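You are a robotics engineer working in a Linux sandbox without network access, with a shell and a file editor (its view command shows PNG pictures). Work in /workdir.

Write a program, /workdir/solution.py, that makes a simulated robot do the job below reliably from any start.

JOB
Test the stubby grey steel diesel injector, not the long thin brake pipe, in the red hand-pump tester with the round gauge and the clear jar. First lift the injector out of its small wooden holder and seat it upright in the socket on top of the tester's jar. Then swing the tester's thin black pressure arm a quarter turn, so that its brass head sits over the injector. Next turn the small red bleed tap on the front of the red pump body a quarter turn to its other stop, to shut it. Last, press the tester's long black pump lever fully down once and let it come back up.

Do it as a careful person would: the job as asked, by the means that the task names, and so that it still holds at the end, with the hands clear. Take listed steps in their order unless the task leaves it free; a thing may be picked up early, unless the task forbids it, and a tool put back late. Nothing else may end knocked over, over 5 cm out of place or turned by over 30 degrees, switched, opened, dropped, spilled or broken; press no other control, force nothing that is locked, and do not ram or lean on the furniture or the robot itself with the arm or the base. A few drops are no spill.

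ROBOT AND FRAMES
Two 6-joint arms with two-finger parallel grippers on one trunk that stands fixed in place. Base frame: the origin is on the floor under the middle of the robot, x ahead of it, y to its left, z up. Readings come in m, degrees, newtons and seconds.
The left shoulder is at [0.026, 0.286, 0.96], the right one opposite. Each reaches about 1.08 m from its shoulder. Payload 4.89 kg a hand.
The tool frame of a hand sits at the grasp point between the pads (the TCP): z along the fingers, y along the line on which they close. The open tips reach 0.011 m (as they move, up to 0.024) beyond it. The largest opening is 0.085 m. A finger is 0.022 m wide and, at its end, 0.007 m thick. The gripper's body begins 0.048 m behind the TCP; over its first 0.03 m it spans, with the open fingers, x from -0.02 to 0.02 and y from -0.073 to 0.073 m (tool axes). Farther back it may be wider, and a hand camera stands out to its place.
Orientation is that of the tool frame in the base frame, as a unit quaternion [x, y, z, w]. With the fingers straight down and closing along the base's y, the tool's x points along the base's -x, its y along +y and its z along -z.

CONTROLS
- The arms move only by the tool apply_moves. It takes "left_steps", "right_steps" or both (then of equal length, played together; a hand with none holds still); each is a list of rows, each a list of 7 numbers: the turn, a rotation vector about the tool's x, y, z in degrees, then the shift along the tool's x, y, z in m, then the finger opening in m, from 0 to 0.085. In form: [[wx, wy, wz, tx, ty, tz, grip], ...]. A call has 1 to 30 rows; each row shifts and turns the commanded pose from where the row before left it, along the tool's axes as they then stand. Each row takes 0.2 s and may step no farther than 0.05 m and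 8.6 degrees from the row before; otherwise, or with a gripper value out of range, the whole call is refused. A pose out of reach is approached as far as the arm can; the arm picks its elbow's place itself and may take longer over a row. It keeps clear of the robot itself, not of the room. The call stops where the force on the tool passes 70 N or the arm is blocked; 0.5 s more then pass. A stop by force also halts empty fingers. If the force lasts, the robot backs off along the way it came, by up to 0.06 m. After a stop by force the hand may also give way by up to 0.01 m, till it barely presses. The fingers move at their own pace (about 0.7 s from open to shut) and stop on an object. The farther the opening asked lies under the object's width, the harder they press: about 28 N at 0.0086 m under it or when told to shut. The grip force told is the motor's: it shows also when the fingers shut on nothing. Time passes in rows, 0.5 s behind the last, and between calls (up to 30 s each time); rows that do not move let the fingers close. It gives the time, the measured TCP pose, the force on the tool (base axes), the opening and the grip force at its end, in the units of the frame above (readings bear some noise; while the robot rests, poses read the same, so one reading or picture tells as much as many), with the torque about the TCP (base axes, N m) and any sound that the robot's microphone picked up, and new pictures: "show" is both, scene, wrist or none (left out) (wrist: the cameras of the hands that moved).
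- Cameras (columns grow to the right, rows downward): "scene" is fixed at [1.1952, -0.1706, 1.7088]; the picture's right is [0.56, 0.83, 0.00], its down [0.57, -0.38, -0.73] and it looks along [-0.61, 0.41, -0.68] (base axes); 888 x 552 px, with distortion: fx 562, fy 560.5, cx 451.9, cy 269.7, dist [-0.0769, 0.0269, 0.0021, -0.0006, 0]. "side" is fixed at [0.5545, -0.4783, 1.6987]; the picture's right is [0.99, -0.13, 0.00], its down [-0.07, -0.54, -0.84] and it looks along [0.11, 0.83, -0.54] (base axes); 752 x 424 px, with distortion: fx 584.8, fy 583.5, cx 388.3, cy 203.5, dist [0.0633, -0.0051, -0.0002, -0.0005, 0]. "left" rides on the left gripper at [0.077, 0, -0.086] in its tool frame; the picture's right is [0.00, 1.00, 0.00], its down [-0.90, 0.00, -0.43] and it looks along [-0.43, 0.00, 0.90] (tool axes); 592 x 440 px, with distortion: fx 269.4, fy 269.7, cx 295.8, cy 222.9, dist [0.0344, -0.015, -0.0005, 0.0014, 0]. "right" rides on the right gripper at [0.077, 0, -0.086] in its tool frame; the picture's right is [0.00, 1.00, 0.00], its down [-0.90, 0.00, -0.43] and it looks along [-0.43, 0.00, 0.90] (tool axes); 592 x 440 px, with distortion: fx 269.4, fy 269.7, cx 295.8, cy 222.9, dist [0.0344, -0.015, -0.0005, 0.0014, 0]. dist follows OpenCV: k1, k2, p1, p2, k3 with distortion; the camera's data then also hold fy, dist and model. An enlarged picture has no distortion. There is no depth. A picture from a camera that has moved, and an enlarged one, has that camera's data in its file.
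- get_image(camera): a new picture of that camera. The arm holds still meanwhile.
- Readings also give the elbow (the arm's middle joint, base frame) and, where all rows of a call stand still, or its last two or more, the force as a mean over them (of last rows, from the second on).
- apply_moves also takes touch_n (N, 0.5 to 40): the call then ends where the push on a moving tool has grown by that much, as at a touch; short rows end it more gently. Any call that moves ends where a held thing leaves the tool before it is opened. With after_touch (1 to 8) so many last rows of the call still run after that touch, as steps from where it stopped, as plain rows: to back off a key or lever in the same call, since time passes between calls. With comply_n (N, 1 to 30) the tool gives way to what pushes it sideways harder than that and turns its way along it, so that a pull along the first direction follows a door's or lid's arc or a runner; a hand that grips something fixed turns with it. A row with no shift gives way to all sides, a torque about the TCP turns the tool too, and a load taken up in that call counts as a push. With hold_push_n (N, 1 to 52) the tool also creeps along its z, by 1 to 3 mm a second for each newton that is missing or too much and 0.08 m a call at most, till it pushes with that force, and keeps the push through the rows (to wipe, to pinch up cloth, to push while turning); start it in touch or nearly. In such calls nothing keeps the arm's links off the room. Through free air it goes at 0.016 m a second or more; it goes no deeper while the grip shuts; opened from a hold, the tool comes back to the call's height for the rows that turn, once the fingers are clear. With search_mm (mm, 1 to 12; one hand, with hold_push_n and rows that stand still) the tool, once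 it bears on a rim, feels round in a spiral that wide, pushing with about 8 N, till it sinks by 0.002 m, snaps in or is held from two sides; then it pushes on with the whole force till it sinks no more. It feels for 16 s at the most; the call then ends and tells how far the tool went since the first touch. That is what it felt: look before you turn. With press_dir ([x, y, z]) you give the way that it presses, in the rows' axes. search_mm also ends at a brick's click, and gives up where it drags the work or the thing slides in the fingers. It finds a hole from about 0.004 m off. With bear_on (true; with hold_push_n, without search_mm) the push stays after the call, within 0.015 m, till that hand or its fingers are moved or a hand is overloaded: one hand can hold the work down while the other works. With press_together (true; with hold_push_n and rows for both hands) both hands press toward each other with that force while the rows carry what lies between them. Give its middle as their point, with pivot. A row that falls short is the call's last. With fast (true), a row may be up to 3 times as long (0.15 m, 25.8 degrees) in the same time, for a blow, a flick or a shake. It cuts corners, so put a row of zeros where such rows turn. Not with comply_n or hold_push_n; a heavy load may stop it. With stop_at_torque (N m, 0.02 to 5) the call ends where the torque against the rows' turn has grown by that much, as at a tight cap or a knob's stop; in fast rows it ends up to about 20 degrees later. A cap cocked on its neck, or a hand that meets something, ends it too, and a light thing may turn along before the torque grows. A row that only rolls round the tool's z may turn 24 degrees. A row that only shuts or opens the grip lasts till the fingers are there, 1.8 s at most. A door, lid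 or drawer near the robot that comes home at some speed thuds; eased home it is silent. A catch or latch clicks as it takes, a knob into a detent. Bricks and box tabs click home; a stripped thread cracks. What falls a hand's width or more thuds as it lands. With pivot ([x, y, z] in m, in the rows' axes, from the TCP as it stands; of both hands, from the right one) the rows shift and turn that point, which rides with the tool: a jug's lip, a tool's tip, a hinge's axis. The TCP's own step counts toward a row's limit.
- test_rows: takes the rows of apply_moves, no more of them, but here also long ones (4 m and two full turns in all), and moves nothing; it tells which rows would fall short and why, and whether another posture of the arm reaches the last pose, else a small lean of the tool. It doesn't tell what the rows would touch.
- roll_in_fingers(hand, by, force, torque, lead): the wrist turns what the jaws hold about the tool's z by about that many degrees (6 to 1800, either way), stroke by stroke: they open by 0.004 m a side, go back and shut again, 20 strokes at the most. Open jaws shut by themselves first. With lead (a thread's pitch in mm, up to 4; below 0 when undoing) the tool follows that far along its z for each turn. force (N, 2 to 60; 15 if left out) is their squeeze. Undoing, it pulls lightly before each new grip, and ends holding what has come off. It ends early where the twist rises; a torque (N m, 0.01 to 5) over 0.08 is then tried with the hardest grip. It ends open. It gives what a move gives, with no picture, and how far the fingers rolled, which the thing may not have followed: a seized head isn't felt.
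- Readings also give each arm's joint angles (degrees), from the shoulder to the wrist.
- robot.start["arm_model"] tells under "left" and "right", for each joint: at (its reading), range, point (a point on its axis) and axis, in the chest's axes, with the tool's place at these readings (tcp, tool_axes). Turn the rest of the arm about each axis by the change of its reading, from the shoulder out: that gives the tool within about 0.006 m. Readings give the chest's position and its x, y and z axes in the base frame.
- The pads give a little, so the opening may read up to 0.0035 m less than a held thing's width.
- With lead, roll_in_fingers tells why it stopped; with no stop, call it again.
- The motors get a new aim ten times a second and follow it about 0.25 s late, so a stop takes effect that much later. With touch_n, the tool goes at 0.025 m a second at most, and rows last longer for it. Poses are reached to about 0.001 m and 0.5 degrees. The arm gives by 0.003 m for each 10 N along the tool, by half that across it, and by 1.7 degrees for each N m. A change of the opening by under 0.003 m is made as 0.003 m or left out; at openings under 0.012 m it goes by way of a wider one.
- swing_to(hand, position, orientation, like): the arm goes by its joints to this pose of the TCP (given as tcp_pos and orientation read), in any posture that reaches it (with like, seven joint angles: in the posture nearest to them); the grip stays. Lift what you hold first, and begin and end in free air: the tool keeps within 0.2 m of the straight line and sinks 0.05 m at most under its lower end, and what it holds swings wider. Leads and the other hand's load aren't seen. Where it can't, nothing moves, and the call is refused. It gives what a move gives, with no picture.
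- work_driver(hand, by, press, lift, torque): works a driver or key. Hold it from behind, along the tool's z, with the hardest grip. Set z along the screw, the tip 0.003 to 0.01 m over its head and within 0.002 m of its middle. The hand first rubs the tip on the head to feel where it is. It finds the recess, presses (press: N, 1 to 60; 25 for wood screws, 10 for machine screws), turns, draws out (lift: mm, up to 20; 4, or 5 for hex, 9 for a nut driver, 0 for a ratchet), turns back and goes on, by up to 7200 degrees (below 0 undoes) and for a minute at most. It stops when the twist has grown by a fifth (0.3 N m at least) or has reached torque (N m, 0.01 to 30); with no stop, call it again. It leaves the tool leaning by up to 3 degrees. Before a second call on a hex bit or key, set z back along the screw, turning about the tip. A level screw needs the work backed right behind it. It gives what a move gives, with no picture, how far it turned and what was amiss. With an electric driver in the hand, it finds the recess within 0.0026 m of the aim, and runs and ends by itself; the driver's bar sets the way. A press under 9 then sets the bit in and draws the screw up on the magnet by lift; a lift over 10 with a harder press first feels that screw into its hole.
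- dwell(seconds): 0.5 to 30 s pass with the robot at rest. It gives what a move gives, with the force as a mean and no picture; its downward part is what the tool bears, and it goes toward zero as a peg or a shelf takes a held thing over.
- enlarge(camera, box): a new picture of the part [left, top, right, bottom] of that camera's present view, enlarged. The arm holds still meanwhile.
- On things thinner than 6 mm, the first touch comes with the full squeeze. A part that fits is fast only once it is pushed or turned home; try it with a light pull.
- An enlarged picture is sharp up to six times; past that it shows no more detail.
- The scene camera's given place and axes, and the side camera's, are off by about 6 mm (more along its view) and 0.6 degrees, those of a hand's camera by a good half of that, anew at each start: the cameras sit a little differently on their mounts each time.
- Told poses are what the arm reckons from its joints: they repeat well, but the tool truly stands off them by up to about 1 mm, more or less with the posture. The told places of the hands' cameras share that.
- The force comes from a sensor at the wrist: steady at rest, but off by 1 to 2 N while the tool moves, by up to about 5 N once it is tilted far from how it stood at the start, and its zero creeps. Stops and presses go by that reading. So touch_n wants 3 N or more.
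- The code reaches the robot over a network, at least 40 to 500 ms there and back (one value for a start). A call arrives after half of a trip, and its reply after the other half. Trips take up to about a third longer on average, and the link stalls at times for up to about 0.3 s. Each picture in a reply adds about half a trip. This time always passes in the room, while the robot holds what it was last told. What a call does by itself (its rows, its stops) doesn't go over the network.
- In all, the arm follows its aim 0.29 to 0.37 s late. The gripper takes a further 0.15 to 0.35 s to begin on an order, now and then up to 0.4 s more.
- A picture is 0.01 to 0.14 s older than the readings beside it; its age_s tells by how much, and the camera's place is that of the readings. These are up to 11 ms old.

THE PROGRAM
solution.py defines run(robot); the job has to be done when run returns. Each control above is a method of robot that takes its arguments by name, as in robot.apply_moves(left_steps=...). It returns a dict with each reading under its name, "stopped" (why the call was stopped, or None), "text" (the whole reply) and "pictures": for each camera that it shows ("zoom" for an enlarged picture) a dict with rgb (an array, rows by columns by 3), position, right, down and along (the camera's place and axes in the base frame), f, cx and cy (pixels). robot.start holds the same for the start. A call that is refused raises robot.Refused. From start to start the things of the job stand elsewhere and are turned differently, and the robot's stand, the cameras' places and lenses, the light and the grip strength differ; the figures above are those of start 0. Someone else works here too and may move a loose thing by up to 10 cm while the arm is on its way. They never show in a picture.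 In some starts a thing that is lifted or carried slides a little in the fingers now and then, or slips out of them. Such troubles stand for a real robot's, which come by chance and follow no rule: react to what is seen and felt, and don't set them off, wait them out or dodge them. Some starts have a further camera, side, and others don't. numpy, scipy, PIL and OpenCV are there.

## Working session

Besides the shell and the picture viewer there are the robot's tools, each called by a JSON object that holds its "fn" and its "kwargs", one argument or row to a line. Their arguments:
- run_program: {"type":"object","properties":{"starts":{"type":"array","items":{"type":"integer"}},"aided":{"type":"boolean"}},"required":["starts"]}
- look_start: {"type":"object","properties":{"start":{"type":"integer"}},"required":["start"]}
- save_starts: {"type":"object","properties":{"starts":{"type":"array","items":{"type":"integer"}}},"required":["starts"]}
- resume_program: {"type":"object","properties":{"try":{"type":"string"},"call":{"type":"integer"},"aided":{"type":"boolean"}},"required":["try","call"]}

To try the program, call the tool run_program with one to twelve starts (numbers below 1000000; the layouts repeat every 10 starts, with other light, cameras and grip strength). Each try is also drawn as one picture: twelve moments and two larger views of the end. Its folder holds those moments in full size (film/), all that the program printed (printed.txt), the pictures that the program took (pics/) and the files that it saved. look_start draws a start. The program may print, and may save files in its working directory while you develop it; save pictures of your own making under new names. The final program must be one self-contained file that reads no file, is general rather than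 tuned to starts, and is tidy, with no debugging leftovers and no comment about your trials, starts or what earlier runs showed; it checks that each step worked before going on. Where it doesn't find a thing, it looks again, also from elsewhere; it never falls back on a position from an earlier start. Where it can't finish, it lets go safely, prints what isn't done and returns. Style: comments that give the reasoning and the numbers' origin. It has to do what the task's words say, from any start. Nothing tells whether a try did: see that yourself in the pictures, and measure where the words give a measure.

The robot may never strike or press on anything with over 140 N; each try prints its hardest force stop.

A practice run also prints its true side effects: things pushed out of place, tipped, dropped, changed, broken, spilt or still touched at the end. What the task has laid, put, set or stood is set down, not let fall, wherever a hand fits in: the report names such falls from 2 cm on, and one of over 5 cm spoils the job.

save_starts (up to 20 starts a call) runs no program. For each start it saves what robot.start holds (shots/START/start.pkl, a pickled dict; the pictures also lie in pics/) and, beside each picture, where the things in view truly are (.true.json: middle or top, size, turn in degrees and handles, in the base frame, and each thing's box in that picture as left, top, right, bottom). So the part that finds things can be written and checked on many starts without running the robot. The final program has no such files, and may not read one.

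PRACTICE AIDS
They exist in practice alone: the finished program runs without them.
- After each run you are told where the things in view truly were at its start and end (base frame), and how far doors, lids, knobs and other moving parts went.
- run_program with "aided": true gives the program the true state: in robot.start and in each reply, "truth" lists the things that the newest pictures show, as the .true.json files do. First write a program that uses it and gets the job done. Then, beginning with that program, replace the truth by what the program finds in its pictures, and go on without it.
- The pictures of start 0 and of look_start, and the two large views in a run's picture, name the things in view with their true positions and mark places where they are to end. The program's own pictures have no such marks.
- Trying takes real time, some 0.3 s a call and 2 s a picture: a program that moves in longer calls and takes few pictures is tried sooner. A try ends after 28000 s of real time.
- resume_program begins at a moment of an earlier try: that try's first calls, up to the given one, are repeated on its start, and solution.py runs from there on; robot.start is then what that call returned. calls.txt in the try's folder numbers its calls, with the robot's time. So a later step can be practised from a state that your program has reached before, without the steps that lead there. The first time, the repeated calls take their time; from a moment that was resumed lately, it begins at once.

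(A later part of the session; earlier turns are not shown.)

```bash
cd /workdir && ls -la . src dev && cat src/a_head.py
```

```text
.:
total 44
drwxr-xr-x  8 agent agent 4096 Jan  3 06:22 .
drwxr-xr-x 22 root  root  4096 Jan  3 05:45 ..
drwxr-xr-x  2 agent agent 4096 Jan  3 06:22 dev
-rw-r--r--  1 agent agent  617 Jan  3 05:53 mont.py
drwxr-xr-x  2 agent agent 4096 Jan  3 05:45 pics
drwxr-xr-x 19 agent agent 4096 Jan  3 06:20 runs
drwxr-xr-x 22 agent agent 4096 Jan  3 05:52 shots
-rw-r--r--  1 agent agent 5138 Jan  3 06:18 solution.py
drwxr-xr-x  2 agent agent 4096 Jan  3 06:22 src
drwxr-xr-x  3 agent agent 4096 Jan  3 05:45 start0

dev:
total 60
drwxr-xr-x 2 agent agent 4096 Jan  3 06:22 .
drwxr-xr-x 8 agent agent 4096 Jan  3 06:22 ..
-rw-r--r-- 1 agent agent 2978 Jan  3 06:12 base.py
-rw-r--r-- 1 agent agent 3624 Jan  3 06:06 cal1.py
-rw-r--r-- 1 agent agent 3578 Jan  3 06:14 clr.py
-rw-r--r-- 1 agent agent  861 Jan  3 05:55 e1.py
-rw-r--r-- 1 agent agent 2769 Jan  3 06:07 e2.py
-rw-r--r-- 1 agent agent 2016 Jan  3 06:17 e3.py
-rw-r--r-- 1 agent agent 2160 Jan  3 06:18 e4.py
-rw-r--r-- 1 agent agent 4305 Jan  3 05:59 geo.py
-rw-r--r-- 1 agent agent 1342 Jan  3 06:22 lib.py
-rw-r--r-- 1 agent agent 1678 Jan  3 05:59 m1.py
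-rw-r--r-- 1 agent agent  366 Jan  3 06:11 show.py
-rw-r--r-- 1 agent agent  627 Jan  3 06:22 t1.py

src:
total 36
drwxr-xr-x 2 agent agent  4096 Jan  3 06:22 .
drwxr-xr-x 8 agent agent  4096 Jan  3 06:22 ..
-rw-r--r-- 1 agent agent 11635 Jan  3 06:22 a_head.py
-rw-r--r-- 1 agent agent 15989 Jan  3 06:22 b_see.py
"""Test a diesel injector in the hand-pump nozzle tester.

The tester, the injector and its holder are described as boxes and cylinders.
They are found by correlating a rough rendering with the pictures and then
placed precisely by fitting their outlines to the pictures' edges. All motions
are laid out in the tester's frame, checked for reach and clearance before they
are made, and confirmed afterwards by touch and by sight.

Lengths are in metres, angles in degrees. The things' sizes and colours were
measured in close-up pictures; the gripper's come from the robot's data.

Tester frame: origin on the bench top under the socket, x from the tester's
front to its back, y from the jar towards the pump, z up.
"""
from collections import namedtuple
from itertools import product

import cv2
import numpy as np
from scipy.spatial.transform import Rotation

X, Y, Z = np.eye(3)


class NotDone(Exception):
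    """A step could not be carried out or confirmed."""


# ------------------------------------------------------------------ geometry

def unit(v):
    v = np.asarray(v, float)
    return v / (np.linalg.norm(v, axis=-1, keepdims=True) + 1e-12)


def rot(axis, degrees):
    return Rotation.from_rotvec(unit(axis) * degrees, degrees=True).as_matrix()


def angle_between(a, b):
    return np.degrees(np.arccos(np.clip(unit(a) @ unit(b), -1, 1)))


def heading_of(v):
    return np.degrees(np.arctan2(v[1], v[0]))


class Pose:
    """A frame: its origin p and its axes, the columns of R."""

    def __init__(self, p=(0, 0, 0), R=np.eye(3)):
        self.p, self.R = np.array(p, float), R

    def __matmul__(self, other):
        if isinstance(other, Pose):
            return Pose(self @ other.p, self.R @ other.R)
        return np.asarray(other, float) @ self.R.T + self.p

    def inverse(self):
        return Pose(-self.p @ self.R, self.R.T)

    def shifted(self, by):
        return Pose(self.p + by, self.R)

    def backed(self, by):
        return self.shifted(-by * self.R[:, 2])

    def steps_to(self, goal, step, turn):
        """Evenly spaced poses on the straight way to goal, goal included."""
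        spin = Rotation.from_matrix(self.R.T @ goal.R).as_rotvec(degrees=True)
        angle = np.linalg.norm(spin)
        count = int(max(np.linalg.norm(goal.p - self.p) / step, angle / turn)) + 1
        return [Pose(self.p + s * (goal.p - self.p), self.R @ rot(spin, s * angle))
                for s in np.arange(1, count + 1) / count]


# A box, or a cylinder about its third axis. Paint is the colour of its upward
# and of its upright faces; parts without paint are not looked for in pictures.
Part = namedtuple('Part', 'name round centre axes half paint')


def box(name, low, high, paint=None):
    low, high = np.array(low, float), np.array(high, float)
    return Part(name, False, (low + high) / 2, np.eye(3), abs(high - low) / 2, paint)


def rod(name, a, b, radius, paint=None):
    a, b = np.array(a, float), np.array(b, float)
    z = unit(b - a)
    x = unit(np.cross((0.36, 0.8, 0.48), z))  # any direction along which no part lies
    return Part(name, True, (a + b) / 2, np.column_stack([x, np.cross(z, x), z]),
                np.array([radius, radius, np.linalg.norm(b - a) / 2]), paint)


def post(name, x, y, bottom, top, radius, paint=None):
    return rod(name, (x, y, bottom), (x, y, top), radius, paint)


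def placed(parts, pose):
    return [q._replace(centre=pose @ q.centre, axes=pose.R @ q.axes) for q in parts]


def distance_to(part, points):
    """Distance of points from a part's surface, negative inside."""
    q = abs((points - part.centre) @ part.axes)
    d = np.c_[np.hypot(q[:, 0], q[:, 1]), q[:, 2]] - part.half[1:] if part.round else q - part.half
    return np.linalg.norm(np.maximum(d, 0), axis=1) + np.minimum(d.max(1), 0)


def ray_depth(part, eye, rays):
    """How far each ray from eye runs till it meets the part; inf if it misses."""
    o = (eye - part.centre) @ part.axes / part.half
    d = rays @ part.axes / part.half + 1e-12
    near, far = np.minimum((-1 - o) / d, (1 - o) / d), np.maximum((-1 - o) / d, (1 - o) / d)
    if part.round:
        a, b = (d[:, :2] ** 2).sum(1), d[:, :2] @ o[:2]
        root = np.sqrt(np.maximum(b * b - a * (o[:2] @ o[:2] - 1), 0))
        near, far = np.maximum(near[:, 2], (-b - root) / a), np.minimum(far[:, 2], (-b + root) / a)
    else:
        near, far = near.max(1), far.min(1)
    return np.where((near < far) & (near > 0), near, np.inf)


def outline(part, eye, spacing):
    """Points and tangents of the part's edges seen from eye, in units of its half sizes."""
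    o = (eye - part.centre) @ part.axes / part.half
    points, tangents, lines = [np.empty((0, 3))], [np.empty((0, 3))], []
    if part.round:
        away, facing = np.hypot(o[0], o[1]), np.arctan2(o[1], o[0])
        flat = part.half[2] < 0.0003  # the mouth of a bore: one circle and no flanks
        if away > 1 and not flat:
            flanks = facing + np.array([-1, 1]) * np.arccos(1 / away)
            lines = [(np.cos(a) * X + np.sin(a) * Y, Z) for a in flanks]
        count = int(np.clip(2 * np.pi * part.half[0] / spacing, 8, 48))
        for end in (1,) if flat else (-1, 1):
            a = np.arange(count) * 2 * np.pi / count
            a = a[(end * o[2] > 1) | (away * np.cos(a - facing) > 1), None]
            points.append(np.cos(a) * X + np.sin(a) * Y + end * Z)
            tangents.append(np.cos(a) * Y - np.sin(a) * X)
    else:
        for (along, u, v), s, t in product(((X, Y, Z), (Y, Z, X), (Z, X, Y)), (-1, 1), (-1, 1)):
            if (s * o @ u > 1) != (t * o @ v > 1):
                lines.append((s * u + t * v, along))
    for middle, along in lines:
        count = int(np.clip(2 * part.half @ along / spacing, 1, 30))
        points.append(middle + ((2 * np.arange(count)[:, None] + 1) / count - 1) * along)
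        tangents.append(np.tile(along, (count, 1)))
    return np.vstack(points), np.vstack(tangents)


# ---------------------------------------------------------------- the things

BENCH_HEIGHT = 0.86  # where the search begins; the edge fit then measures it

BENCH = ((180, 155, 120), (180, 155, 120))
WOOD = ((205, 150, 100), (80, 45, 25))
PLATE = ((78, 76, 78), (30, 30, 30))
BLACK = ((70, 74, 80), (22, 22, 24))
HOLE = ((25, 22, 22), (25, 22, 22))
STEEL = ((150, 135, 135), (48, 36, 32))
RED = ((225, 65, 65), (125, 22, 20))
FUEL = ((250, 245, 130), (160, 130, 40))
BRASS = ((185, 135, 65), (90, 60, 25))

SOCKET_FLOOR, SOCKET_RIM = 0.100, 0.124
PLATE_TOP = 0.005
HOLDER_TOP, CUP_RIM, CUP_SPACING = 0.012, 0.035, 0.06
INJECTOR_LENGTH, HEX_RADIUS = 0.08, 0.0135


class Control(namedtuple('Control', 'name pivot axis rest travel grip radius')):
    """A hinged handle. It points along rest and turns about axis by travel to its
    other stop; grip gives the span of its sleeve from the pivot, radius its radius."""

    def direction(self, angle):
        return rot(self.axis, angle) @ self.rest

    def point(self, angle, distance):
        return np.array(self.pivot) + distance * self.direction(angle)

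    def onward(self, angle):
        return np.cross(self.axis, self.direction(angle))

    def parts(self, angle, shank_radius, paint):
        inner, outer = (self.point(angle, distance) for distance in self.grip)
        return [rod(self.name, self.point(angle, 0.008), inner, shank_radius, STEEL),
                rod(self.name, inner, outer, self.radius, paint)]


PRESSURE_ARM = Control('pressure arm', (0.06, 0, 0.2), -Z, -Y, 90, (0.049, 0.109), 0.009)
TAP = Control('bleed tap', (-0.072, 0.13, 0.09), X, Z, 90, (0.023, 0.048), 0.008)
LEVER = Control('pump lever', (0.02, 0.203, 0.1), -Y, rot(Y, 36) @ -X, 35, (0.147, 0.236), 0.011)

# The brass head hangs under the pressure arm: its distance from the pivot, its
# radius, and how far its rim lies under the arm's axis.
HEAD_AT, HEAD_RADIUS, HEAD_DROP = 0.06, 0.022, 0.014


def tester_parts(arm=0, tap=0, lever=0):
    head = PRESSURE_ARM.point(arm, HEAD_AT) - HEAD_DROP * Z
    return [
        box('plate', (-0.09, -0.06, 0), (0.09, 0.22, PLATE_TOP), PLATE),
        *(post('bolt', x, y, PLATE_TOP, 0.0065, 0.0077, STEEL)
          for x, y in product((-0.078, 0.078), (-0.048, 0.208))),
        post('jar', 0, 0, PLATE_TOP, SOCKET_FLOOR, 0.041),
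        post('socket', 0, 0, SOCKET_FLOOR, SOCKET_RIM, 0.0297, STEEL),
        post('socket', 0, 0, SOCKET_RIM, SOCKET_RIM + 0.0002, 0.013, HOLE),
        box('pump', (-0.038, 0.102, PLATE_TOP), (0.038, 0.178, 0.118), RED),
        post('fuel', 0, 0.14, 0.12, 0.1805, 0.028, FUEL),
        post('reservoir', 0, 0.14, 0.12, 0.2, 0.031),
        rod('gauge', (0.026, 0.08, 0.25), (0.049, 0.08, 0.25), 0.04, STEEL),
        post('gauge post', 0.06, 0.08, PLATE_TOP, 0.233, 0.0066, STEEL),
        post('arm post', 0.06, 0, PLATE_TOP, 0.193, 0.0066, STEEL),
        post('arm post', 0.06, 0, 0.193, 0.207, 0.0092, STEEL),
        rod('tap stem', (-0.08, 0.13, 0.09), (-0.04, 0.13, 0.09), 0.007, BRASS),
        rod('head', head - 0.003 * Z, head, HEAD_RADIUS - 0.0005, BRASS),
        *PRESSURE_ARM.parts(arm, 0.0047, BLACK),
        *TAP.parts(tap, 0.004, RED),
        *LEVER.parts(lever, 0.006, BLACK)]


# The injector stands on the origin along z; the holder's origin is the floor of the cup it is in.
INJECTOR = [post('injector', 0, 0, bottom, top, radius, STEEL) for bottom, top, radius in (
    (0, 0.006, 0.007), (0.006, 0.032, 0.011), (0.032, 0.045, HEX_RADIUS),
    (0.045, 0.061, 0.011), (0.061, INJECTOR_LENGTH, 0.006))]
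HOLDER = [
    box('holder', (-0.03, -CUP_SPACING - 0.029, -HOLDER_TOP), (0.03, 0.029, 0), WOOD),
    *(post('cup', 0, y, 0, CUP_RIM - HOLDER_TOP, 0.0184, BLACK) for y in (0, -CUP_SPACING)),
    *(post('cup', 0, y, CUP_RIM - HOLDER_TOP, CUP_RIM - HOLDER_TOP + 0.0002, 0.0132, HOLE)
      for y in (0, -CUP_SPACING))]

# --------------------------------------------------------------- the gripper

OPEN = 0.085
PAD_HALF_WIDTH, PAD_THICKNESS, PAD_LENGTH = 0.011, 0.0075, 0.0375


def tip_reach(opening):
    """How far the tips lie beyond the TCP: they swing on links 57.5 mm long,
    from 11 mm when open to 24 mm when shut."""
    return np.sqrt(0.0575 ** 2 - (opening / 2 - 0.0057) ** 2) - 0.033


def pad_parts(opening):
    tip = tip_reach(opening)
    return [box('pad', (-PAD_HALF_WIDTH, side * opening / 2, tip - PAD_LENGTH),
                (PAD_HALF_WIDTH, side * (opening / 2 + PAD_THICKNESS), tip), BLACK)
            for side in (-1, 1)]


def string_of_balls(a, b, radius):
    count = int(np.linalg.norm(np.subtract(b, a)) / radius) + 2
    return np.c_[np.linspace(a, b, count), np.full(count, radius)]


def hand_balls(opening):
    """The gripper as balls (x, y, z, radius) in the tool frame."""
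    half, tip = opening / 2, tip_reach(opening)
    balls = [string_of_balls((0, 0, -0.1), (0, 0, -0.24), 0.04),  # body and wrist
             [(0.085, 0, -0.1, 0.025), (-0.052, 0, -0.105, 0.03)]]  # camera; box opposite it
    for x, y in product((-1, 1), (-1, 1)):
        for a, b, radius in (  # pad, outer link, inner link
                ((0.007, half + 0.004, tip - 0.004), (0.007, half + 0.007, tip - 0.037), 0.004),
                ((0.006, half + 0.022, tip - 0.05), (0.006, 0.052 + half / 4, tip - 0.09), 0.01),
                ((0.01, half + 0.009, tip - 0.047), (0.01, 0.02, -0.075), 0.009)):
            balls.append(string_of_balls(a, b, radius) * (x, y, 1, 1))
    return np.vstack(balls)


def tool_axes(heading, tilt, roll=0):
    """Fingers tilted from straight down towards heading; unrolled, the camera trails below."""
    return rot(Z, heading) @ rot(Y, -tilt) @ np.diag([-1.0, 1, -1]) @ rot(Z, roll)
```

```bash
cd /workdir && cat src/b_see.py
```

```text
# -------------------------------------------------------------------- seeing

def tone(rgb):
    """Log brightness and two log colour contrasts, so that light and cast become offsets."""
    r, g, b = np.moveaxis(np.log(np.asarray(rgb, np.float32) + 25), -1, 0)
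    return np.stack([(r + g + b) / 3, 1.5 * (r - g), 1.5 * (g - b)], -1)


def sample(image, pixels):
    pixels = pixels.astype(np.float32)
    return cv2.remap(image, pixels[..., 0], pixels[..., 1], cv2.INTER_LINEAR,
                     borderMode=cv2.BORDER_REPLICATE)


class Mount:
    """How far a camera sits off its told place: a rotation vector (radians) and a shift."""

    def __init__(self, on_hand):
        self.error = np.zeros(6)
        # The stated 0.6 degrees and 6 mm, and a good half of that on a hand.
        self.spread = np.repeat([0.0105, 0.006], 3) * (0.55 if on_hand else 1)


class View:
    """One picture with its camera; for a hand's camera also the tool's pose and opening."""

    def __init__(self, picture, mount, tool=None, opening=OPEN):
        self.mount, self.rgb = mount, picture['rgb']
        self.told = Pose(picture['position'],
                         np.column_stack([picture[k] for k in ('right', 'down', 'along')]))
        self.focal = np.array([picture['f'], picture.get('fy', picture['f'])])
        self.middle = np.array([picture['cx'], picture['cy']])
        self.dist = np.array(picture.get('dist', np.zeros(5)), float)
        self.size = np.array(self.rgb.shape[1::-1])
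        # The root brings out edges between dark things.
        self.smooth = cv2.GaussianBlur(16 * np.sqrt(self.rgb.astype(np.float32) + 8), (0, 0), 0.8)
        self.tone = tone(cv2.GaussianBlur(self.rgb, (0, 0), 1.2))
        self.hidden = np.zeros(self.rgb.shape[:2], np.uint8)
        self.pads = []
        if tool is not None:
            self.pads = placed(pad_parts(opening), tool)
            self._mask_gripper(tool, opening)

    def _mask_gripper(self, tool, opening):
        for *centre, radius in hand_balls(opening):
            local = self.pose().inverse() @ (tool @ centre)
            if unit(local)[2] > 0.5:
                pixel = self.project(tool @ centre)
                reach = self.focal[0] * (radius + 0.002) / local[2]
                cv2.circle(self.hidden, (int(pixel[0]), int(pixel[1])), int(reach), 1, -1)

    def pose(self):
        error = self.mount.error
        return self.told @ Pose(error[3:], Rotation.from_rotvec(error[:3]).as_matrix())

    def project(self, points):
        local = self.pose().inverse() @ points
        depth = np.maximum(local[..., 2], 1e-3)
        x, y = local[..., 0] / depth, local[..., 1] / depth
        k1, k2, p1, p2, k3 = self.dist
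        r2 = np.minimum(x * x + y * y, 2.5)  # beyond the corners the polynomial would fold back
        k = 1 + r2 * (k1 + r2 * (k2 + r2 * k3))
        bent = np.stack([x * k + 2 * p1 * x * y + p2 * (r2 + 2 * x * x),
                         y * k + 2 * p2 * x * y + p1 * (r2 + 2 * y * y)], -1)
        return bent * self.focal + self.middle

    def rays(self, pixels):
        bent = (np.reshape(pixels, (-1, 1, 2)) - self.middle) / self.focal
        flat = cv2.undistortPoints(bent, np.eye(3), self.dist).reshape(-1, 2)
        return unit(np.c_[flat, np.ones(len(flat))]) @ self.pose().R.T

    def on_level(self, pixels, height):
        eye, rays = self.pose().p, self.rays(pixels)
        return eye + rays * (height - eye[2]) / np.minimum(rays[:, 2:], -1e-3)

    def shows(self, pixels):
        """Which pixels lie inside the picture and beside the gripper."""
        inside = ((pixels > 3) & (pixels < self.size - 4)).all(-1)
        column, row = pixels[inside].astype(int).T
        inside[inside] = self.hidden[row, column] == 0
        return inside


def render(view, parts, level, cells):
    """A rough picture of parts and a border of bench: surface points, their colours,
    and which of them lie on the parts."""
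    parts = [q for q in parts if q.paint]
    eye = view.pose().p
    cube = np.array(list(product((-1, 1), repeat=3)))
    corners = view.project(np.vstack([q.centre + (cube * q.half) @ q.axes.T for q in parts]))
    step = np.sqrt(np.prod(np.ptp(corners, axis=0) + 1) / cells)
    low, high = corners.min(0) - 2 * step, corners.max(0) + 2.5 * step
    grid = np.dstack(np.meshgrid(*(np.arange(a, b, step) for a, b in zip(low, high))))
    rays, points = view.rays(grid), view.on_level(grid, level)
    colours = np.tile(np.array(BENCH[0], float), (len(rays), 1))
    depths = np.array([ray_depth(q, eye, rays) for q in parts])
    solid = np.isfinite(depths.min(0))
    for index, q in enumerate(parts):
        own = solid & (depths.argmin(0) == index)
        points[own] = eye + rays[own] * depths[index, own, None]
        local = (points[own] - q.centre) @ q.axes / q.half
        normal = local * (abs(local) > 0.9999)
        if q.round:
            normal = np.where(abs(local[:, 2:]) > 0.9999, local * Z, local * (X + Y))
        lit = np.clip(normal @ q.axes[2], 0, 1)[:, None]
        colours[own] = lit * q.paint[0] + (1 - lit) * q.paint[1]
    keep = cv2.dilate(solid.reshape(grid.shape[:2]).astype(np.uint8), np.ones((5, 5))).ravel() > 0
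    return points[keep], colours[keep], solid[keep]


def correlate(view, image, points, expected, shifts):
    """For each shift of points, the correlation of image with expected, and the share seen."""
    pixels = view.project(points + shifts[:, None])
    weight = view.shows(pixels)[..., None].astype(np.float32)
    count = weight.sum(1, keepdims=True) + 1e-6
    a, b = ((v - (v * weight).sum(1, keepdims=True) / count) * weight
            for v in (np.atleast_3d(sample(image, pixels)), expected[None].astype(np.float32)))
    aa, bb = (a * a).sum((1, 2)), (b * b).sum((1, 2))
    # A pattern with under half the expected contrast, such as a stain, is marked down.
    score = (a * b).sum((1, 2)) / np.sqrt(np.maximum(aa, bb / 4) * bb + 1e-9)
    return score, weight.mean((1, 2))


def likeness(views, parts, level, shifts, cells):
    """How well the views show parts at each shift, from -1 to 1."""
    total, seen = np.zeros(len(shifts)), np.zeros(len(shifts))
    for view in views:
        if view.shows(view.project(parts[0].centre + shifts)).any():
            points, colours, _ = render(view, parts, level, cells)
            score, share = correlate(view, view.tone, points, tone(colours), shifts)
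            total, seen = total + score * share, seen + share
    return total / np.maximum(seen, max(1, len(views) / 2))


def square_of_shifts(half, step):
    span = np.arange(-half, half + step / 2, step)
    return np.array([(x, y, 0) for x in span for y in span])


def edge_samples(view, parts, screens=(), with_pads=False):
    """The outline of parts where nothing hides it, every 4 pixels: for each point its
    part, its place on the part, its pixel and the edge's normal in the picture."""
    eye, count = view.pose().p, len(parts)
    parts = [*parts, *view.pads] if with_pads else parts
    rows = []
    for index, q in enumerate(parts):
        if q.paint:
            local, tangent = outline(q, eye, 4 * np.linalg.norm(q.centre - eye) / view.focal[0])
            rows.append(np.c_[np.full(len(local), index), local, q.centre + (local * q.half) @ q.axes.T,
                              unit((tangent * q.half) @ q.axes.T)])
    owner, local, points, tangents = np.split(np.vstack(rows), [1, 4, 7], axis=1)
    owner, pixels = owner[:, 0].astype(int), view.project(points)
    seen = view.shows(pixels) | (owner >= count)
    rays, depth = unit(points - eye), np.linalg.norm(points - eye, axis=1)
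    for index, q in enumerate([*parts, *screens]):
        if q.paint:
            seen &= (ray_depth(q, eye, rays) > depth - 0.0008) | (owner == index)
    normals = unit(view.project(points + 1e-4 * tangents) - pixels)[:, ::-1] * (1, -1)
    return owner[seen], local[seen], pixels[seen], normals[seen]


def nearest_edges(view, pixels, normals, reach):
    """Offset along each normal to the likeliest edge within reach pixels, and its contrast."""
    if not len(pixels):
        return np.empty(0), np.empty(0)
    offsets = np.arange(-np.ceil(reach) - 1.5, np.ceil(reach) + 1.6, 0.5)
    line = pixels[:, None] + offsets[:, None] * normals[:, None]
    along = normals[:, None, ::-1] * (1, -1)
    profile = np.mean([sample(view.smooth, line + s * along) for s in (-1.5, 0, 1.5)], axis=0)
    slope = np.linalg.norm(profile[:, 2:] - profile[:, :-2], axis=2)
    before, here, after, offsets = slope[:, :-2], slope[:, 1:-1], slope[:, 2:], offsets[2:-2]
    peak = (here >= before) & (here > after) & (here > 6)  # 6 lies above the grain
    best = (peak * np.sqrt(here) * np.exp(-(offsets / reach) ** 2)).argmax(1)
    before, here, after, peak = (v[np.arange(len(best)), best] for v in (before, here, after, peak))
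    between = 0.25 * (before - after) / np.minimum(before - 2 * here + after, -1e-6)
    return offsets[best] + peak * between, peak * here


def in_pixels(view, parts, length):
    return length * view.focal[0] / np.linalg.norm(parts[0].centre - view.pose().p)


def support(views, parts, screens=()):
    """The share of the parts' visible outline that has an edge within 0.7 mm or a pixel."""
    hits = []
    for view in views:
        _, _, pixels, normals = edge_samples(view, parts, screens)
        near = max(1, in_pixels(view, parts, 0.0007))
        offset, contrast = nearest_edges(view, pixels, normals, 2 * near)
        hits.extend(np.minimum(contrast / 12, 1) * (abs(offset) < near))
    return np.sum(hits) / max(len(hits), 20)


def fit(build, start, spread, views, reach, screens=(), calibrate=False):
    """The values for which the outline of build(values) lies best on the views' edges.

    Robust Gauss-Newton steps, while the search for edges narrows from reach to
    two pixels. Spread says how far each value may be expected to lie from start.
    With calibrate the cameras' mounts are solved for too; the finger pads, whose
    place is known, then tie a hand's camera to its tool.
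    """
    mounts = list(dict.fromkeys(view.mount for view in views)) if calibrate else []
    count = len(start)
    prior = np.r_[start, np.zeros(6 * len(mounts))]
    spread = np.concatenate([spread, *(mount.spread for mount in mounts)])
    values = np.concatenate([start, *(mount.error for mount in mounts)]).astype(float)

    def apply(values):
        for mount, error in zip(mounts, values[count:].reshape(-1, 6)):
            mount.error = error
        return build(values[:count])

    def misses(values, matches):
        parts, result = apply(values), []
        for view, owner, local, target, normals in matches:
            shown = [*parts, *view.pads]
            centres = np.array([q.centre for q in shown])[owner]
            frames = np.array([q.axes * q.half for q in shown])[owner]
            points = centres + np.einsum('nij,nj->ni', frames, local)
            result.append(((view.project(points) - target) * normals).sum(1))
        return np.concatenate(result)

    for length in np.r_[reach, np.geomspace(reach, 0.001, 6), 0.001]:
        parts, matches = apply(values), []
        for view in views:
            window = max(2, in_pixels(view, parts, length))
            owner, local, pixels, normals = edge_samples(view, parts, screens, calibrate)
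            offset, contrast = nearest_edges(view, pixels, normals, window)
            found = contrast > 0
            # Misses are counted in quarters of the window.
            matches.append((view, owner[found], local[found],
                            (pixels + offset[:, None] * normals)[found], normals[found] * 4 / window))
        miss = misses(values, matches)
        slopes = np.column_stack([(misses(values + 0.01 * nudge, matches) - miss) / 0.01
                                  for nudge in np.diag(spread)])
        step = np.zeros(len(values))
        for _ in range(4):
            weighted = slopes.T / (1 + (miss + slopes @ step) ** 2)
            step = -np.linalg.solve(weighted @ slopes + np.eye(len(values)),
                                    weighted @ miss + (values - prior) / spread)
        values = values + step * spread
    apply(values)
    return values[:count]


def fit_pose(parts, pose, spread, views, reach, screens=(), calibrate=False):
    """Refine the pose of rigid parts. Spread: shifts along and turns about the pose's axes."""
    def varied(v):
        return pose @ Pose(v[:3], Rotation.from_rotvec(v[3:], degrees=True).as_matrix())

    return varied(fit(lambda v: placed(parts, varied(v)), np.zeros(6), spread, views, reach,
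                      screens, calibrate))


def find_tester(view):
    """The likeliest pose of the tester in one picture, and its likeness.

    Each large red patch within the arms' reach is tried as the pump, turned every way.
    """
    red = (view.tone[..., 1] - np.median(view.tone[..., 1]) > 0.75).astype(np.uint8)
    _, _, stats, centres = cv2.connectedComponentsWithStats(
        cv2.morphologyEx(red, cv2.MORPH_CLOSE, np.ones((5, 5))))
    parts = tester_parts()
    pump = next(q.centre for q in parts if q.name == 'pump')

    def best_near(spot, headings, shifts):
        found = []
        for heading in headings:
            pose = Pose(spot, rot(Z, heading)) @ Pose(-pump)
            scores = likeness([view], placed(parts, pose), BENCH_HEIGHT, shifts, 1200)
            found.append((scores.max(), heading, pose.shifted(shifts[scores.argmax()])))
        return max(found, key=lambda entry: entry[0])

    best = 0, None
    for index in 1 + np.argsort(-stats[1:, cv2.CC_STAT_AREA])[:12]:
        spot = view.on_level(centres[index], BENCH_HEIGHT + pump[2])[0]
        pixel_size = np.linalg.norm(spot - view.pose().p) / view.focal[0]
        # Of the pump's faces, about 100 cm2 in sight, a tenth must show.
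        if np.hypot(*spot[:2]) < 1.5 and 0.001 < stats[index, cv2.CC_STAT_AREA] * pixel_size ** 2 < 0.05:
            _, heading, pose = best_near(spot, range(0, 360, 15), square_of_shifts(0.045, 0.015))
            score, _, pose = best_near(pose @ pump, heading + np.arange(-9, 10, 3),
                                       square_of_shifts(0.016, 0.004))
            if score > best[0]:
                best = score, pose
    return best


def peaks(spots, scores, count):
    """Indices of the best scores whose spots lie at least 25 mm apart."""
    scores, chosen = scores.copy(), []
    for _ in range(count):
        chosen.append(scores.argmax())
        scores[np.linalg.norm(spots - spots[chosen[-1]], axis=1) < 0.025] = -np.inf
    return chosen


def bench_tiles(tester):
    """Middles of 12 cm tiles that cover the bench round the tester as far as an arm reaches."""
    return [tester @ (x, y, 0) for x, y in product(np.arange(-0.36, 0.25, 0.12), np.arange(-0.24, 0.61, 0.12))]


def find_holder(views, tester):
    """The likeliest pose of the holder with the injector in it, and its likeness.

    The injector in its cup looks the same from all sides, so that is swept over the
    bench first. The whole holder, with its wide cups, then tells it from the brake
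    pipe's, whose cups are half as wide.
    """
    level, shifts = tester.p[2], square_of_shifts(0.06, 0.005)
    core = [post('holder', 0, 0, -HOLDER_TOP, 0, 0.027, WOOD), HOLDER[1], *INJECTOR]
    tiles = [tile + HOLDER_TOP * Z for tile in bench_tiles(tester)]
    spots = np.vstack([tile + shifts for tile in tiles])
    scores = np.concatenate([likeness(views, placed(core, Pose(tile)), level, shifts, 160) for tile in tiles])
    found, shifts = [], square_of_shifts(0.006, 0.003)
    for index, heading in product(peaks(spots, scores, 6), range(0, 360, 15)):
        pose = Pose(spots[index], tester.R @ rot(Z, heading))
        scores = likeness(views, placed(HOLDER + INJECTOR, pose), level, shifts, 500)
        found.append((scores.max(), pose.shifted(shifts[scores.argmax()])))
    return max(found, key=lambda entry: entry[0])
```

```bash
cd /workdir && cat dev/lib.py dev/t1.py dev/base.py dev/clr.py
```

```text
import os; os.environ['OMP_NUM_THREADS']='1';os.environ['OPENBLAS_NUM_THREADS']='1'
import pickle,json,time,glob,sys
for f in sorted(glob.glob('/workdir/src/*.py')): exec(compile(open(f).read(),f,'exec'))
np.set_printoptions(precision=2,suppress=True,linewidth=170)
def true_tester(things):
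    T={t['name']:t for t in things};h=T['diesel nozzle tester holder'];R=rot(Z,h['yaw']+90)
    o=[np.array(h['top'])-.1*Z]
    for n,p in(('pressure pipe',(.06,0,.2)),('bleed tap',(-.072,.13,.09)),('pump lever',(.02,.195,.1))):
        if 'diesel nozzle tester '+n in T:o.append(T['diesel nozzle tester '+n]['pivot']-R@p)
    return Pose(np.mean(o,0),R),np.array(T['diesel injector']['centre'])-.04*Z
def shot(i):
    s=pickle.load(open(f'/workdir/shots/{i}/start.pkl','rb'));return (s,*true_tester(json.load(open(f'/workdir/shots/{i}/pics/000_scene.true.json'))['things']))
def err(true,pose):
    d=true.inverse()@pose;return np.r_[d.p*1e3,Rotation.from_matrix(d.R).as_rotvec(degrees=True)]
def draw(view,parts,scale=1.5,pads=False,mask=False):
    _,_,uv,n=edge_samples(view,parts,(),pads);rgb=view.rgb.copy()
    if mask: rgb[view.hidden>0,2]=120
    im=cv2.resize(rgb,None,fx=scale,fy=scale,interpolation=cv2.INTER_CUBIC)[...,::-1].copy()
    for u in uv: cv2.circle(im,tuple(np.round((u+.5)*scale-.5).astype(int)),1,(0,255,0),-1)
    return im
from lib import *
for i in range(20):
    s,T,foot=shot(i);out=f'{i} ';V=[]
    for c in('scene','side'):
        v=View(s['pictures'][c],Mount(False));t=time.time();sc,p=find_tester(v);V.append(v)
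        out+=f'{c} {sc:.2f} {err(T,p)[[0,1,5]].round(0) if p else None} {time.time()-t:.1f}s '
        if p:
            p=fit_pose(tester_parts(),p,[.02,.02,.003,.01,.01,5],[v],.012);out+=f'sup {support([v],placed(tester_parts(),p)):.2f} {err(T,p)[[0,1,5]].round(0)} | '
    t=time.time();sc,h=find_holder(V[:1],T);out+=f'holder {sc:.2f} {err(Pose(foot,T.R),h)[[0,1,5]].round(0)} {time.time()-t:.1f}s'
    print(out,flush=True)
import numpy as np, cv2, pickle
from scipy.spatial.transform import Rotation as Rot
def unit(v):
    v=np.asarray(v,float); return v/np.linalg.norm(v)
def rot(axis,deg): return Rot.from_rotvec(unit(axis)*np.radians(deg)).as_matrix()
X,Y,Z=np.eye(3)
DOWN=np.diag([-1.,1,-1])
def tool(heading,tilt,roll=0):
    return rot(Z,heading)@rot(Y,-tilt)@DOWN@rot(Z,roll)
def camK(p):
    K=np.array([[p['f'],0,p['cx']],[0,p.get('fy',p['f']),p['cy']],[0,0,1.]])
    d=np.array(p.get('dist',np.zeros(5)),float)
    R=np.array([p['right'],p['down'],p['along']],float)
    return K,d,R,np.array(p['position'],float)
def project(p,P):
    K,d,R,c=camK(p); P=np.asarray(P,float)
    q=(P-c)@R.T; x=q[...,0]/q[...,2]; y=q[...,1]/q[...,2]; r2=x*x+y*y
    k=1+d[0]*r2+d[1]*r2**2+d[4]*r2**3
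    xd=x*k+2*d[2]*x*y+d[3]*(r2+2*x*x); yd=y*k+d[2]*(r2+2*y*y)+2*d[3]*x*y
    return np.stack([K[0,0]*xd+K[0,2],K[1,1]*yd+K[1,2]],-1)
def ray(p,uv):
    K,d,R,c=camK(p)
    n=cv2.undistortPoints(np.asarray(uv,float).reshape(-1,1,2),K,d).reshape(-1,2)
    v=np.c_[n,np.ones(len(n))]@R
    return c,v/np.linalg.norm(v,axis=1,keepdims=True)
def fk(m,q,chest=np.array([0,0,.96])):
    R=np.eye(3);t=np.zeros(3);pts=[];ax=[]
    for i in range(7):
        a=np.array(m['axis'][i]);p=np.array(m['point'][i])
        pts.append(R@p+t+chest);ax.append(R@a)
        if not a.any(): continue
        r=rot(a,q[i]-m['at'][i]); t=t+R@(p-r@p); R=R@r
    return R@np.array(m['tcp'])+t+chest, R@np.array(m['tool_axes']).T, np.array(pts),np.array(ax)
class Arm:
    def __init__(s,robot,hand):
        s.robot=robot;s.hand=hand;s.last=robot.start;s.grip=min(.085,max(0,robot.start[hand+'_grip_width']));s.cmd=(s.p,s.R)
    @property
    def p(s): return np.array(s.last[s.hand+'_tcp_pos'])
    @property
    def R(s): return Rot.from_quat(s.last[s.hand+'_orientation']).as_matrix()
    def rows(s,poses,step=.04,turn=7):
        p,R=s.cmd;rows=[]
        for p1,R1 in poses:
            p1=np.asarray(p1,float)
            w=Rot.from_matrix(R.T@R1).as_rotvec(degrees=True)
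            n=int(max(1,np.ceil(np.linalg.norm(p1-p)/step),np.ceil(np.linalg.norm(w)/turn)))
            for k in range(n):
                rows.append([*map(float,w/n),*map(float,R.T@(p1-p)/n),s.grip]); R=R@Rot.from_rotvec(w/n,degrees=True).as_matrix()
            p=p1
        return rows
    def go(s,poses,step=.04,turn=7,grip=None,**kw):
        if grip is not None: s.grip=grip
        rows=s.rows(poses,step,turn)
        for i in range(0,len(rows),30):
            s.last=s.robot.apply_moves(**{s.hand+'_steps':rows[i:i+30]},**kw)
            if s.last['stopped']: break
        p1,R1=poses[-1];s.cmd=(s.p,s.R) if s.last['stopped'] else (np.array(p1,float),R1)
        print('t=%.1f'%s.last['time'],'p',s.p,'err mm',np.round((s.p-p1)*1e3,1),'deg %.2f'%np.degrees(Rot.from_matrix(s.R.T@R1).magnitude()),'F',s.last[s.hand+'_ft_force'],'w',s.last[s.hand+'_grip_width'],s.last[s.hand+'_grasp_force'],s.last['stopped'] or '')
        return s.last
import sys,json; sys.path.insert(0,'dev')
from base import *
exec(open('dev/geo.py').read())
np.set_printoptions(precision=3,suppress=True,linewidth=150)
def load(i):
    s=pickle.load(open(f'shots/{i}/start.pkl','rb'));T={t['name']:t for t in json.load(open(f'shots/{i}/pics/000_scene.true.json'))['things']}
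    h=T['diesel nozzle tester holder'];return s,rot(Z,h['yaw']+90),np.array(h['top'])-.1*Z,T
def tri(name,*obs):
    A=np.zeros((3,3));b=np.zeros(3)
    for k,uv in obs:
        s,R,O,_=load(k);c,v=ray(s['pictures']['scene'],uv);c=R.T@(c-O);v=R.T@v[0];M=np.eye(3)-np.outer(v,v);A+=M;b+=M@c
    print(name,np.linalg.solve(A,b))
def gap(part,P):
    q=np.abs((P-part.centre)@part.axes)
    d=np.c_[np.hypot(q[:,0],q[:,1]),q[:,2]]-part.half[1:] if part.round else q-part.half
    return np.linalg.norm(np.maximum(d,0),axis=1)+np.minimum(d.max(1),0)
def hand(w):
    B=[]
    def cap(a,b,r,n):
        for s in np.linspace(0,1,n): B.append([*(np.array(a)*(1-s)+np.array(b)*s),r])
    for s in(-1,1):
        for x in(-1,1):
            cap((.007*x,s*(w/2+.004),.02),(.007*x,s*(w/2+.006),-.013),.004,6)
            cap((.006*x,s*(w/2+.024),-.028),(.006*x,s*.056,-.068),.009,5)
            cap((.011*x,s*(w/2+.008),-.034),(.011*x,s*.03,-.08),.009,5)
    cap((0,0,-.1),(0,0,-.24),.04,8);B+=[[.08,0,-.095,.025],[-.052,0,-.105,.03]]
    return np.array(B)
def tester(arm,tap,lev):
    P=[box('plate',(-.09,-.06,0),(.09,.22,.005)),post('jar',0,0,0,.1,.042),post('sock',0,0,.1,.124,.03),box('pump',(-.04,.1,0),(.04,.18,.12)),post('fuel',0,.14,.12,.2,.031),
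       rod('gauge',(.026,.08,.25),(.05,.08,.25),.041),post('gp',.06,.08,0,.24,.007),post('ap',.06,0,0,.207,.009),post('inj',0,0,.1,.161,.014),post('injt',0,0,.16,.18,.006),rod('stem',(-.08,.13,.09),(-.04,.13,.09),.007),
       box('bench',(-.4,-.2,-.05),(.4,1,0)),box('holder',(-.37,-.17,0),(-.13,.2,.036))]
    e=rot(-Z,arm)@-Y;o=np.array([.06,0,.2]);P+=[rod('arm',o,o+.11*e,.009),rod('head',o+.06*e-.019*Z,o+.06*e-.015*Z,.022)]
    e=rot(X,tap)@Z;o=np.array([-.072,.13,.09]);P+=[rod('tap',o+.023*e,o+.048*e,.008)]
    e=rot(Y,36-lev)@-X;o=np.array([.02,.203,.1]);P+=[rod('lev',o,o+.147*e,.006),rod('lev',o+.147*e,o+.236*e,.011)]
    return P
def clear(parts,p,R,w,skip=()):
    B=hand(w);P=B[:,:3]@R.T+p
    return min(((gap(q,P)-B[:,3]).min(),q.name) for q in parts if q.name not in skip)
def ik(m,p,R,q):
    q=np.array(q,float)
    for _ in range(60):
        t,Rt,pts,ax=fk(m,q);e=np.r_[p-t,Rot.from_matrix(R@Rt.T).as_rotvec()*.3]
        if np.linalg.norm(e)<3e-4: return q
        J=np.r_[np.cross(ax,t-pts).T,.3*ax.T];d=np.degrees(J.T@np.linalg.solve(J@J.T+1e-4*np.eye(6),e));q+=d*min(1,15/abs(d).max())
        q=np.clip(q,*np.array(m['range']).T)
if __name__=='__main__':
  tri('h1',(4,(317,116)),(5,(208,201)),(10,(144,193)));tri('h2',(4,(470,162)),(5,(375,202)),(10,(308,175)));tri('mast',(3,(115,38)),(6,(87,76)))
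  tri('corner',(4,(560,335)),(5,(507,334)),(10,(440,284)))
  for i in range(10):
    s,R,O,T=load(i);print(i,'inj',R.T@(T['diesel injector']['centre']-O),'L',R.T@([.06,.42,.96]-O),'R',R.T@([.06,-.42,.96]-O))
  out=[]
  for h in range(-20,70,10):
   for t in range(20,75,10):
    for r in range(-90,91,15):
        R=tool(h,t,r);c=(1,'')
        for a in(-15,0,30,60,90):
            e=rot(X,a)@Z;n=np.cross(X,e);tip=np.array([-.072,.13,.09])+.038*e-n*.017
            c=min(c,clear(tester(90,max(a,0),0),tip-.016*R[:,2],R,0,('tap','pump','stem')))
        out.append((round(c[0],3),c[1],h,t,r))
  for o in sorted(out)[::-1][:12]: print(o)
  print([o for o in sorted(out)[::-1] if o[4]==0][:8])
```

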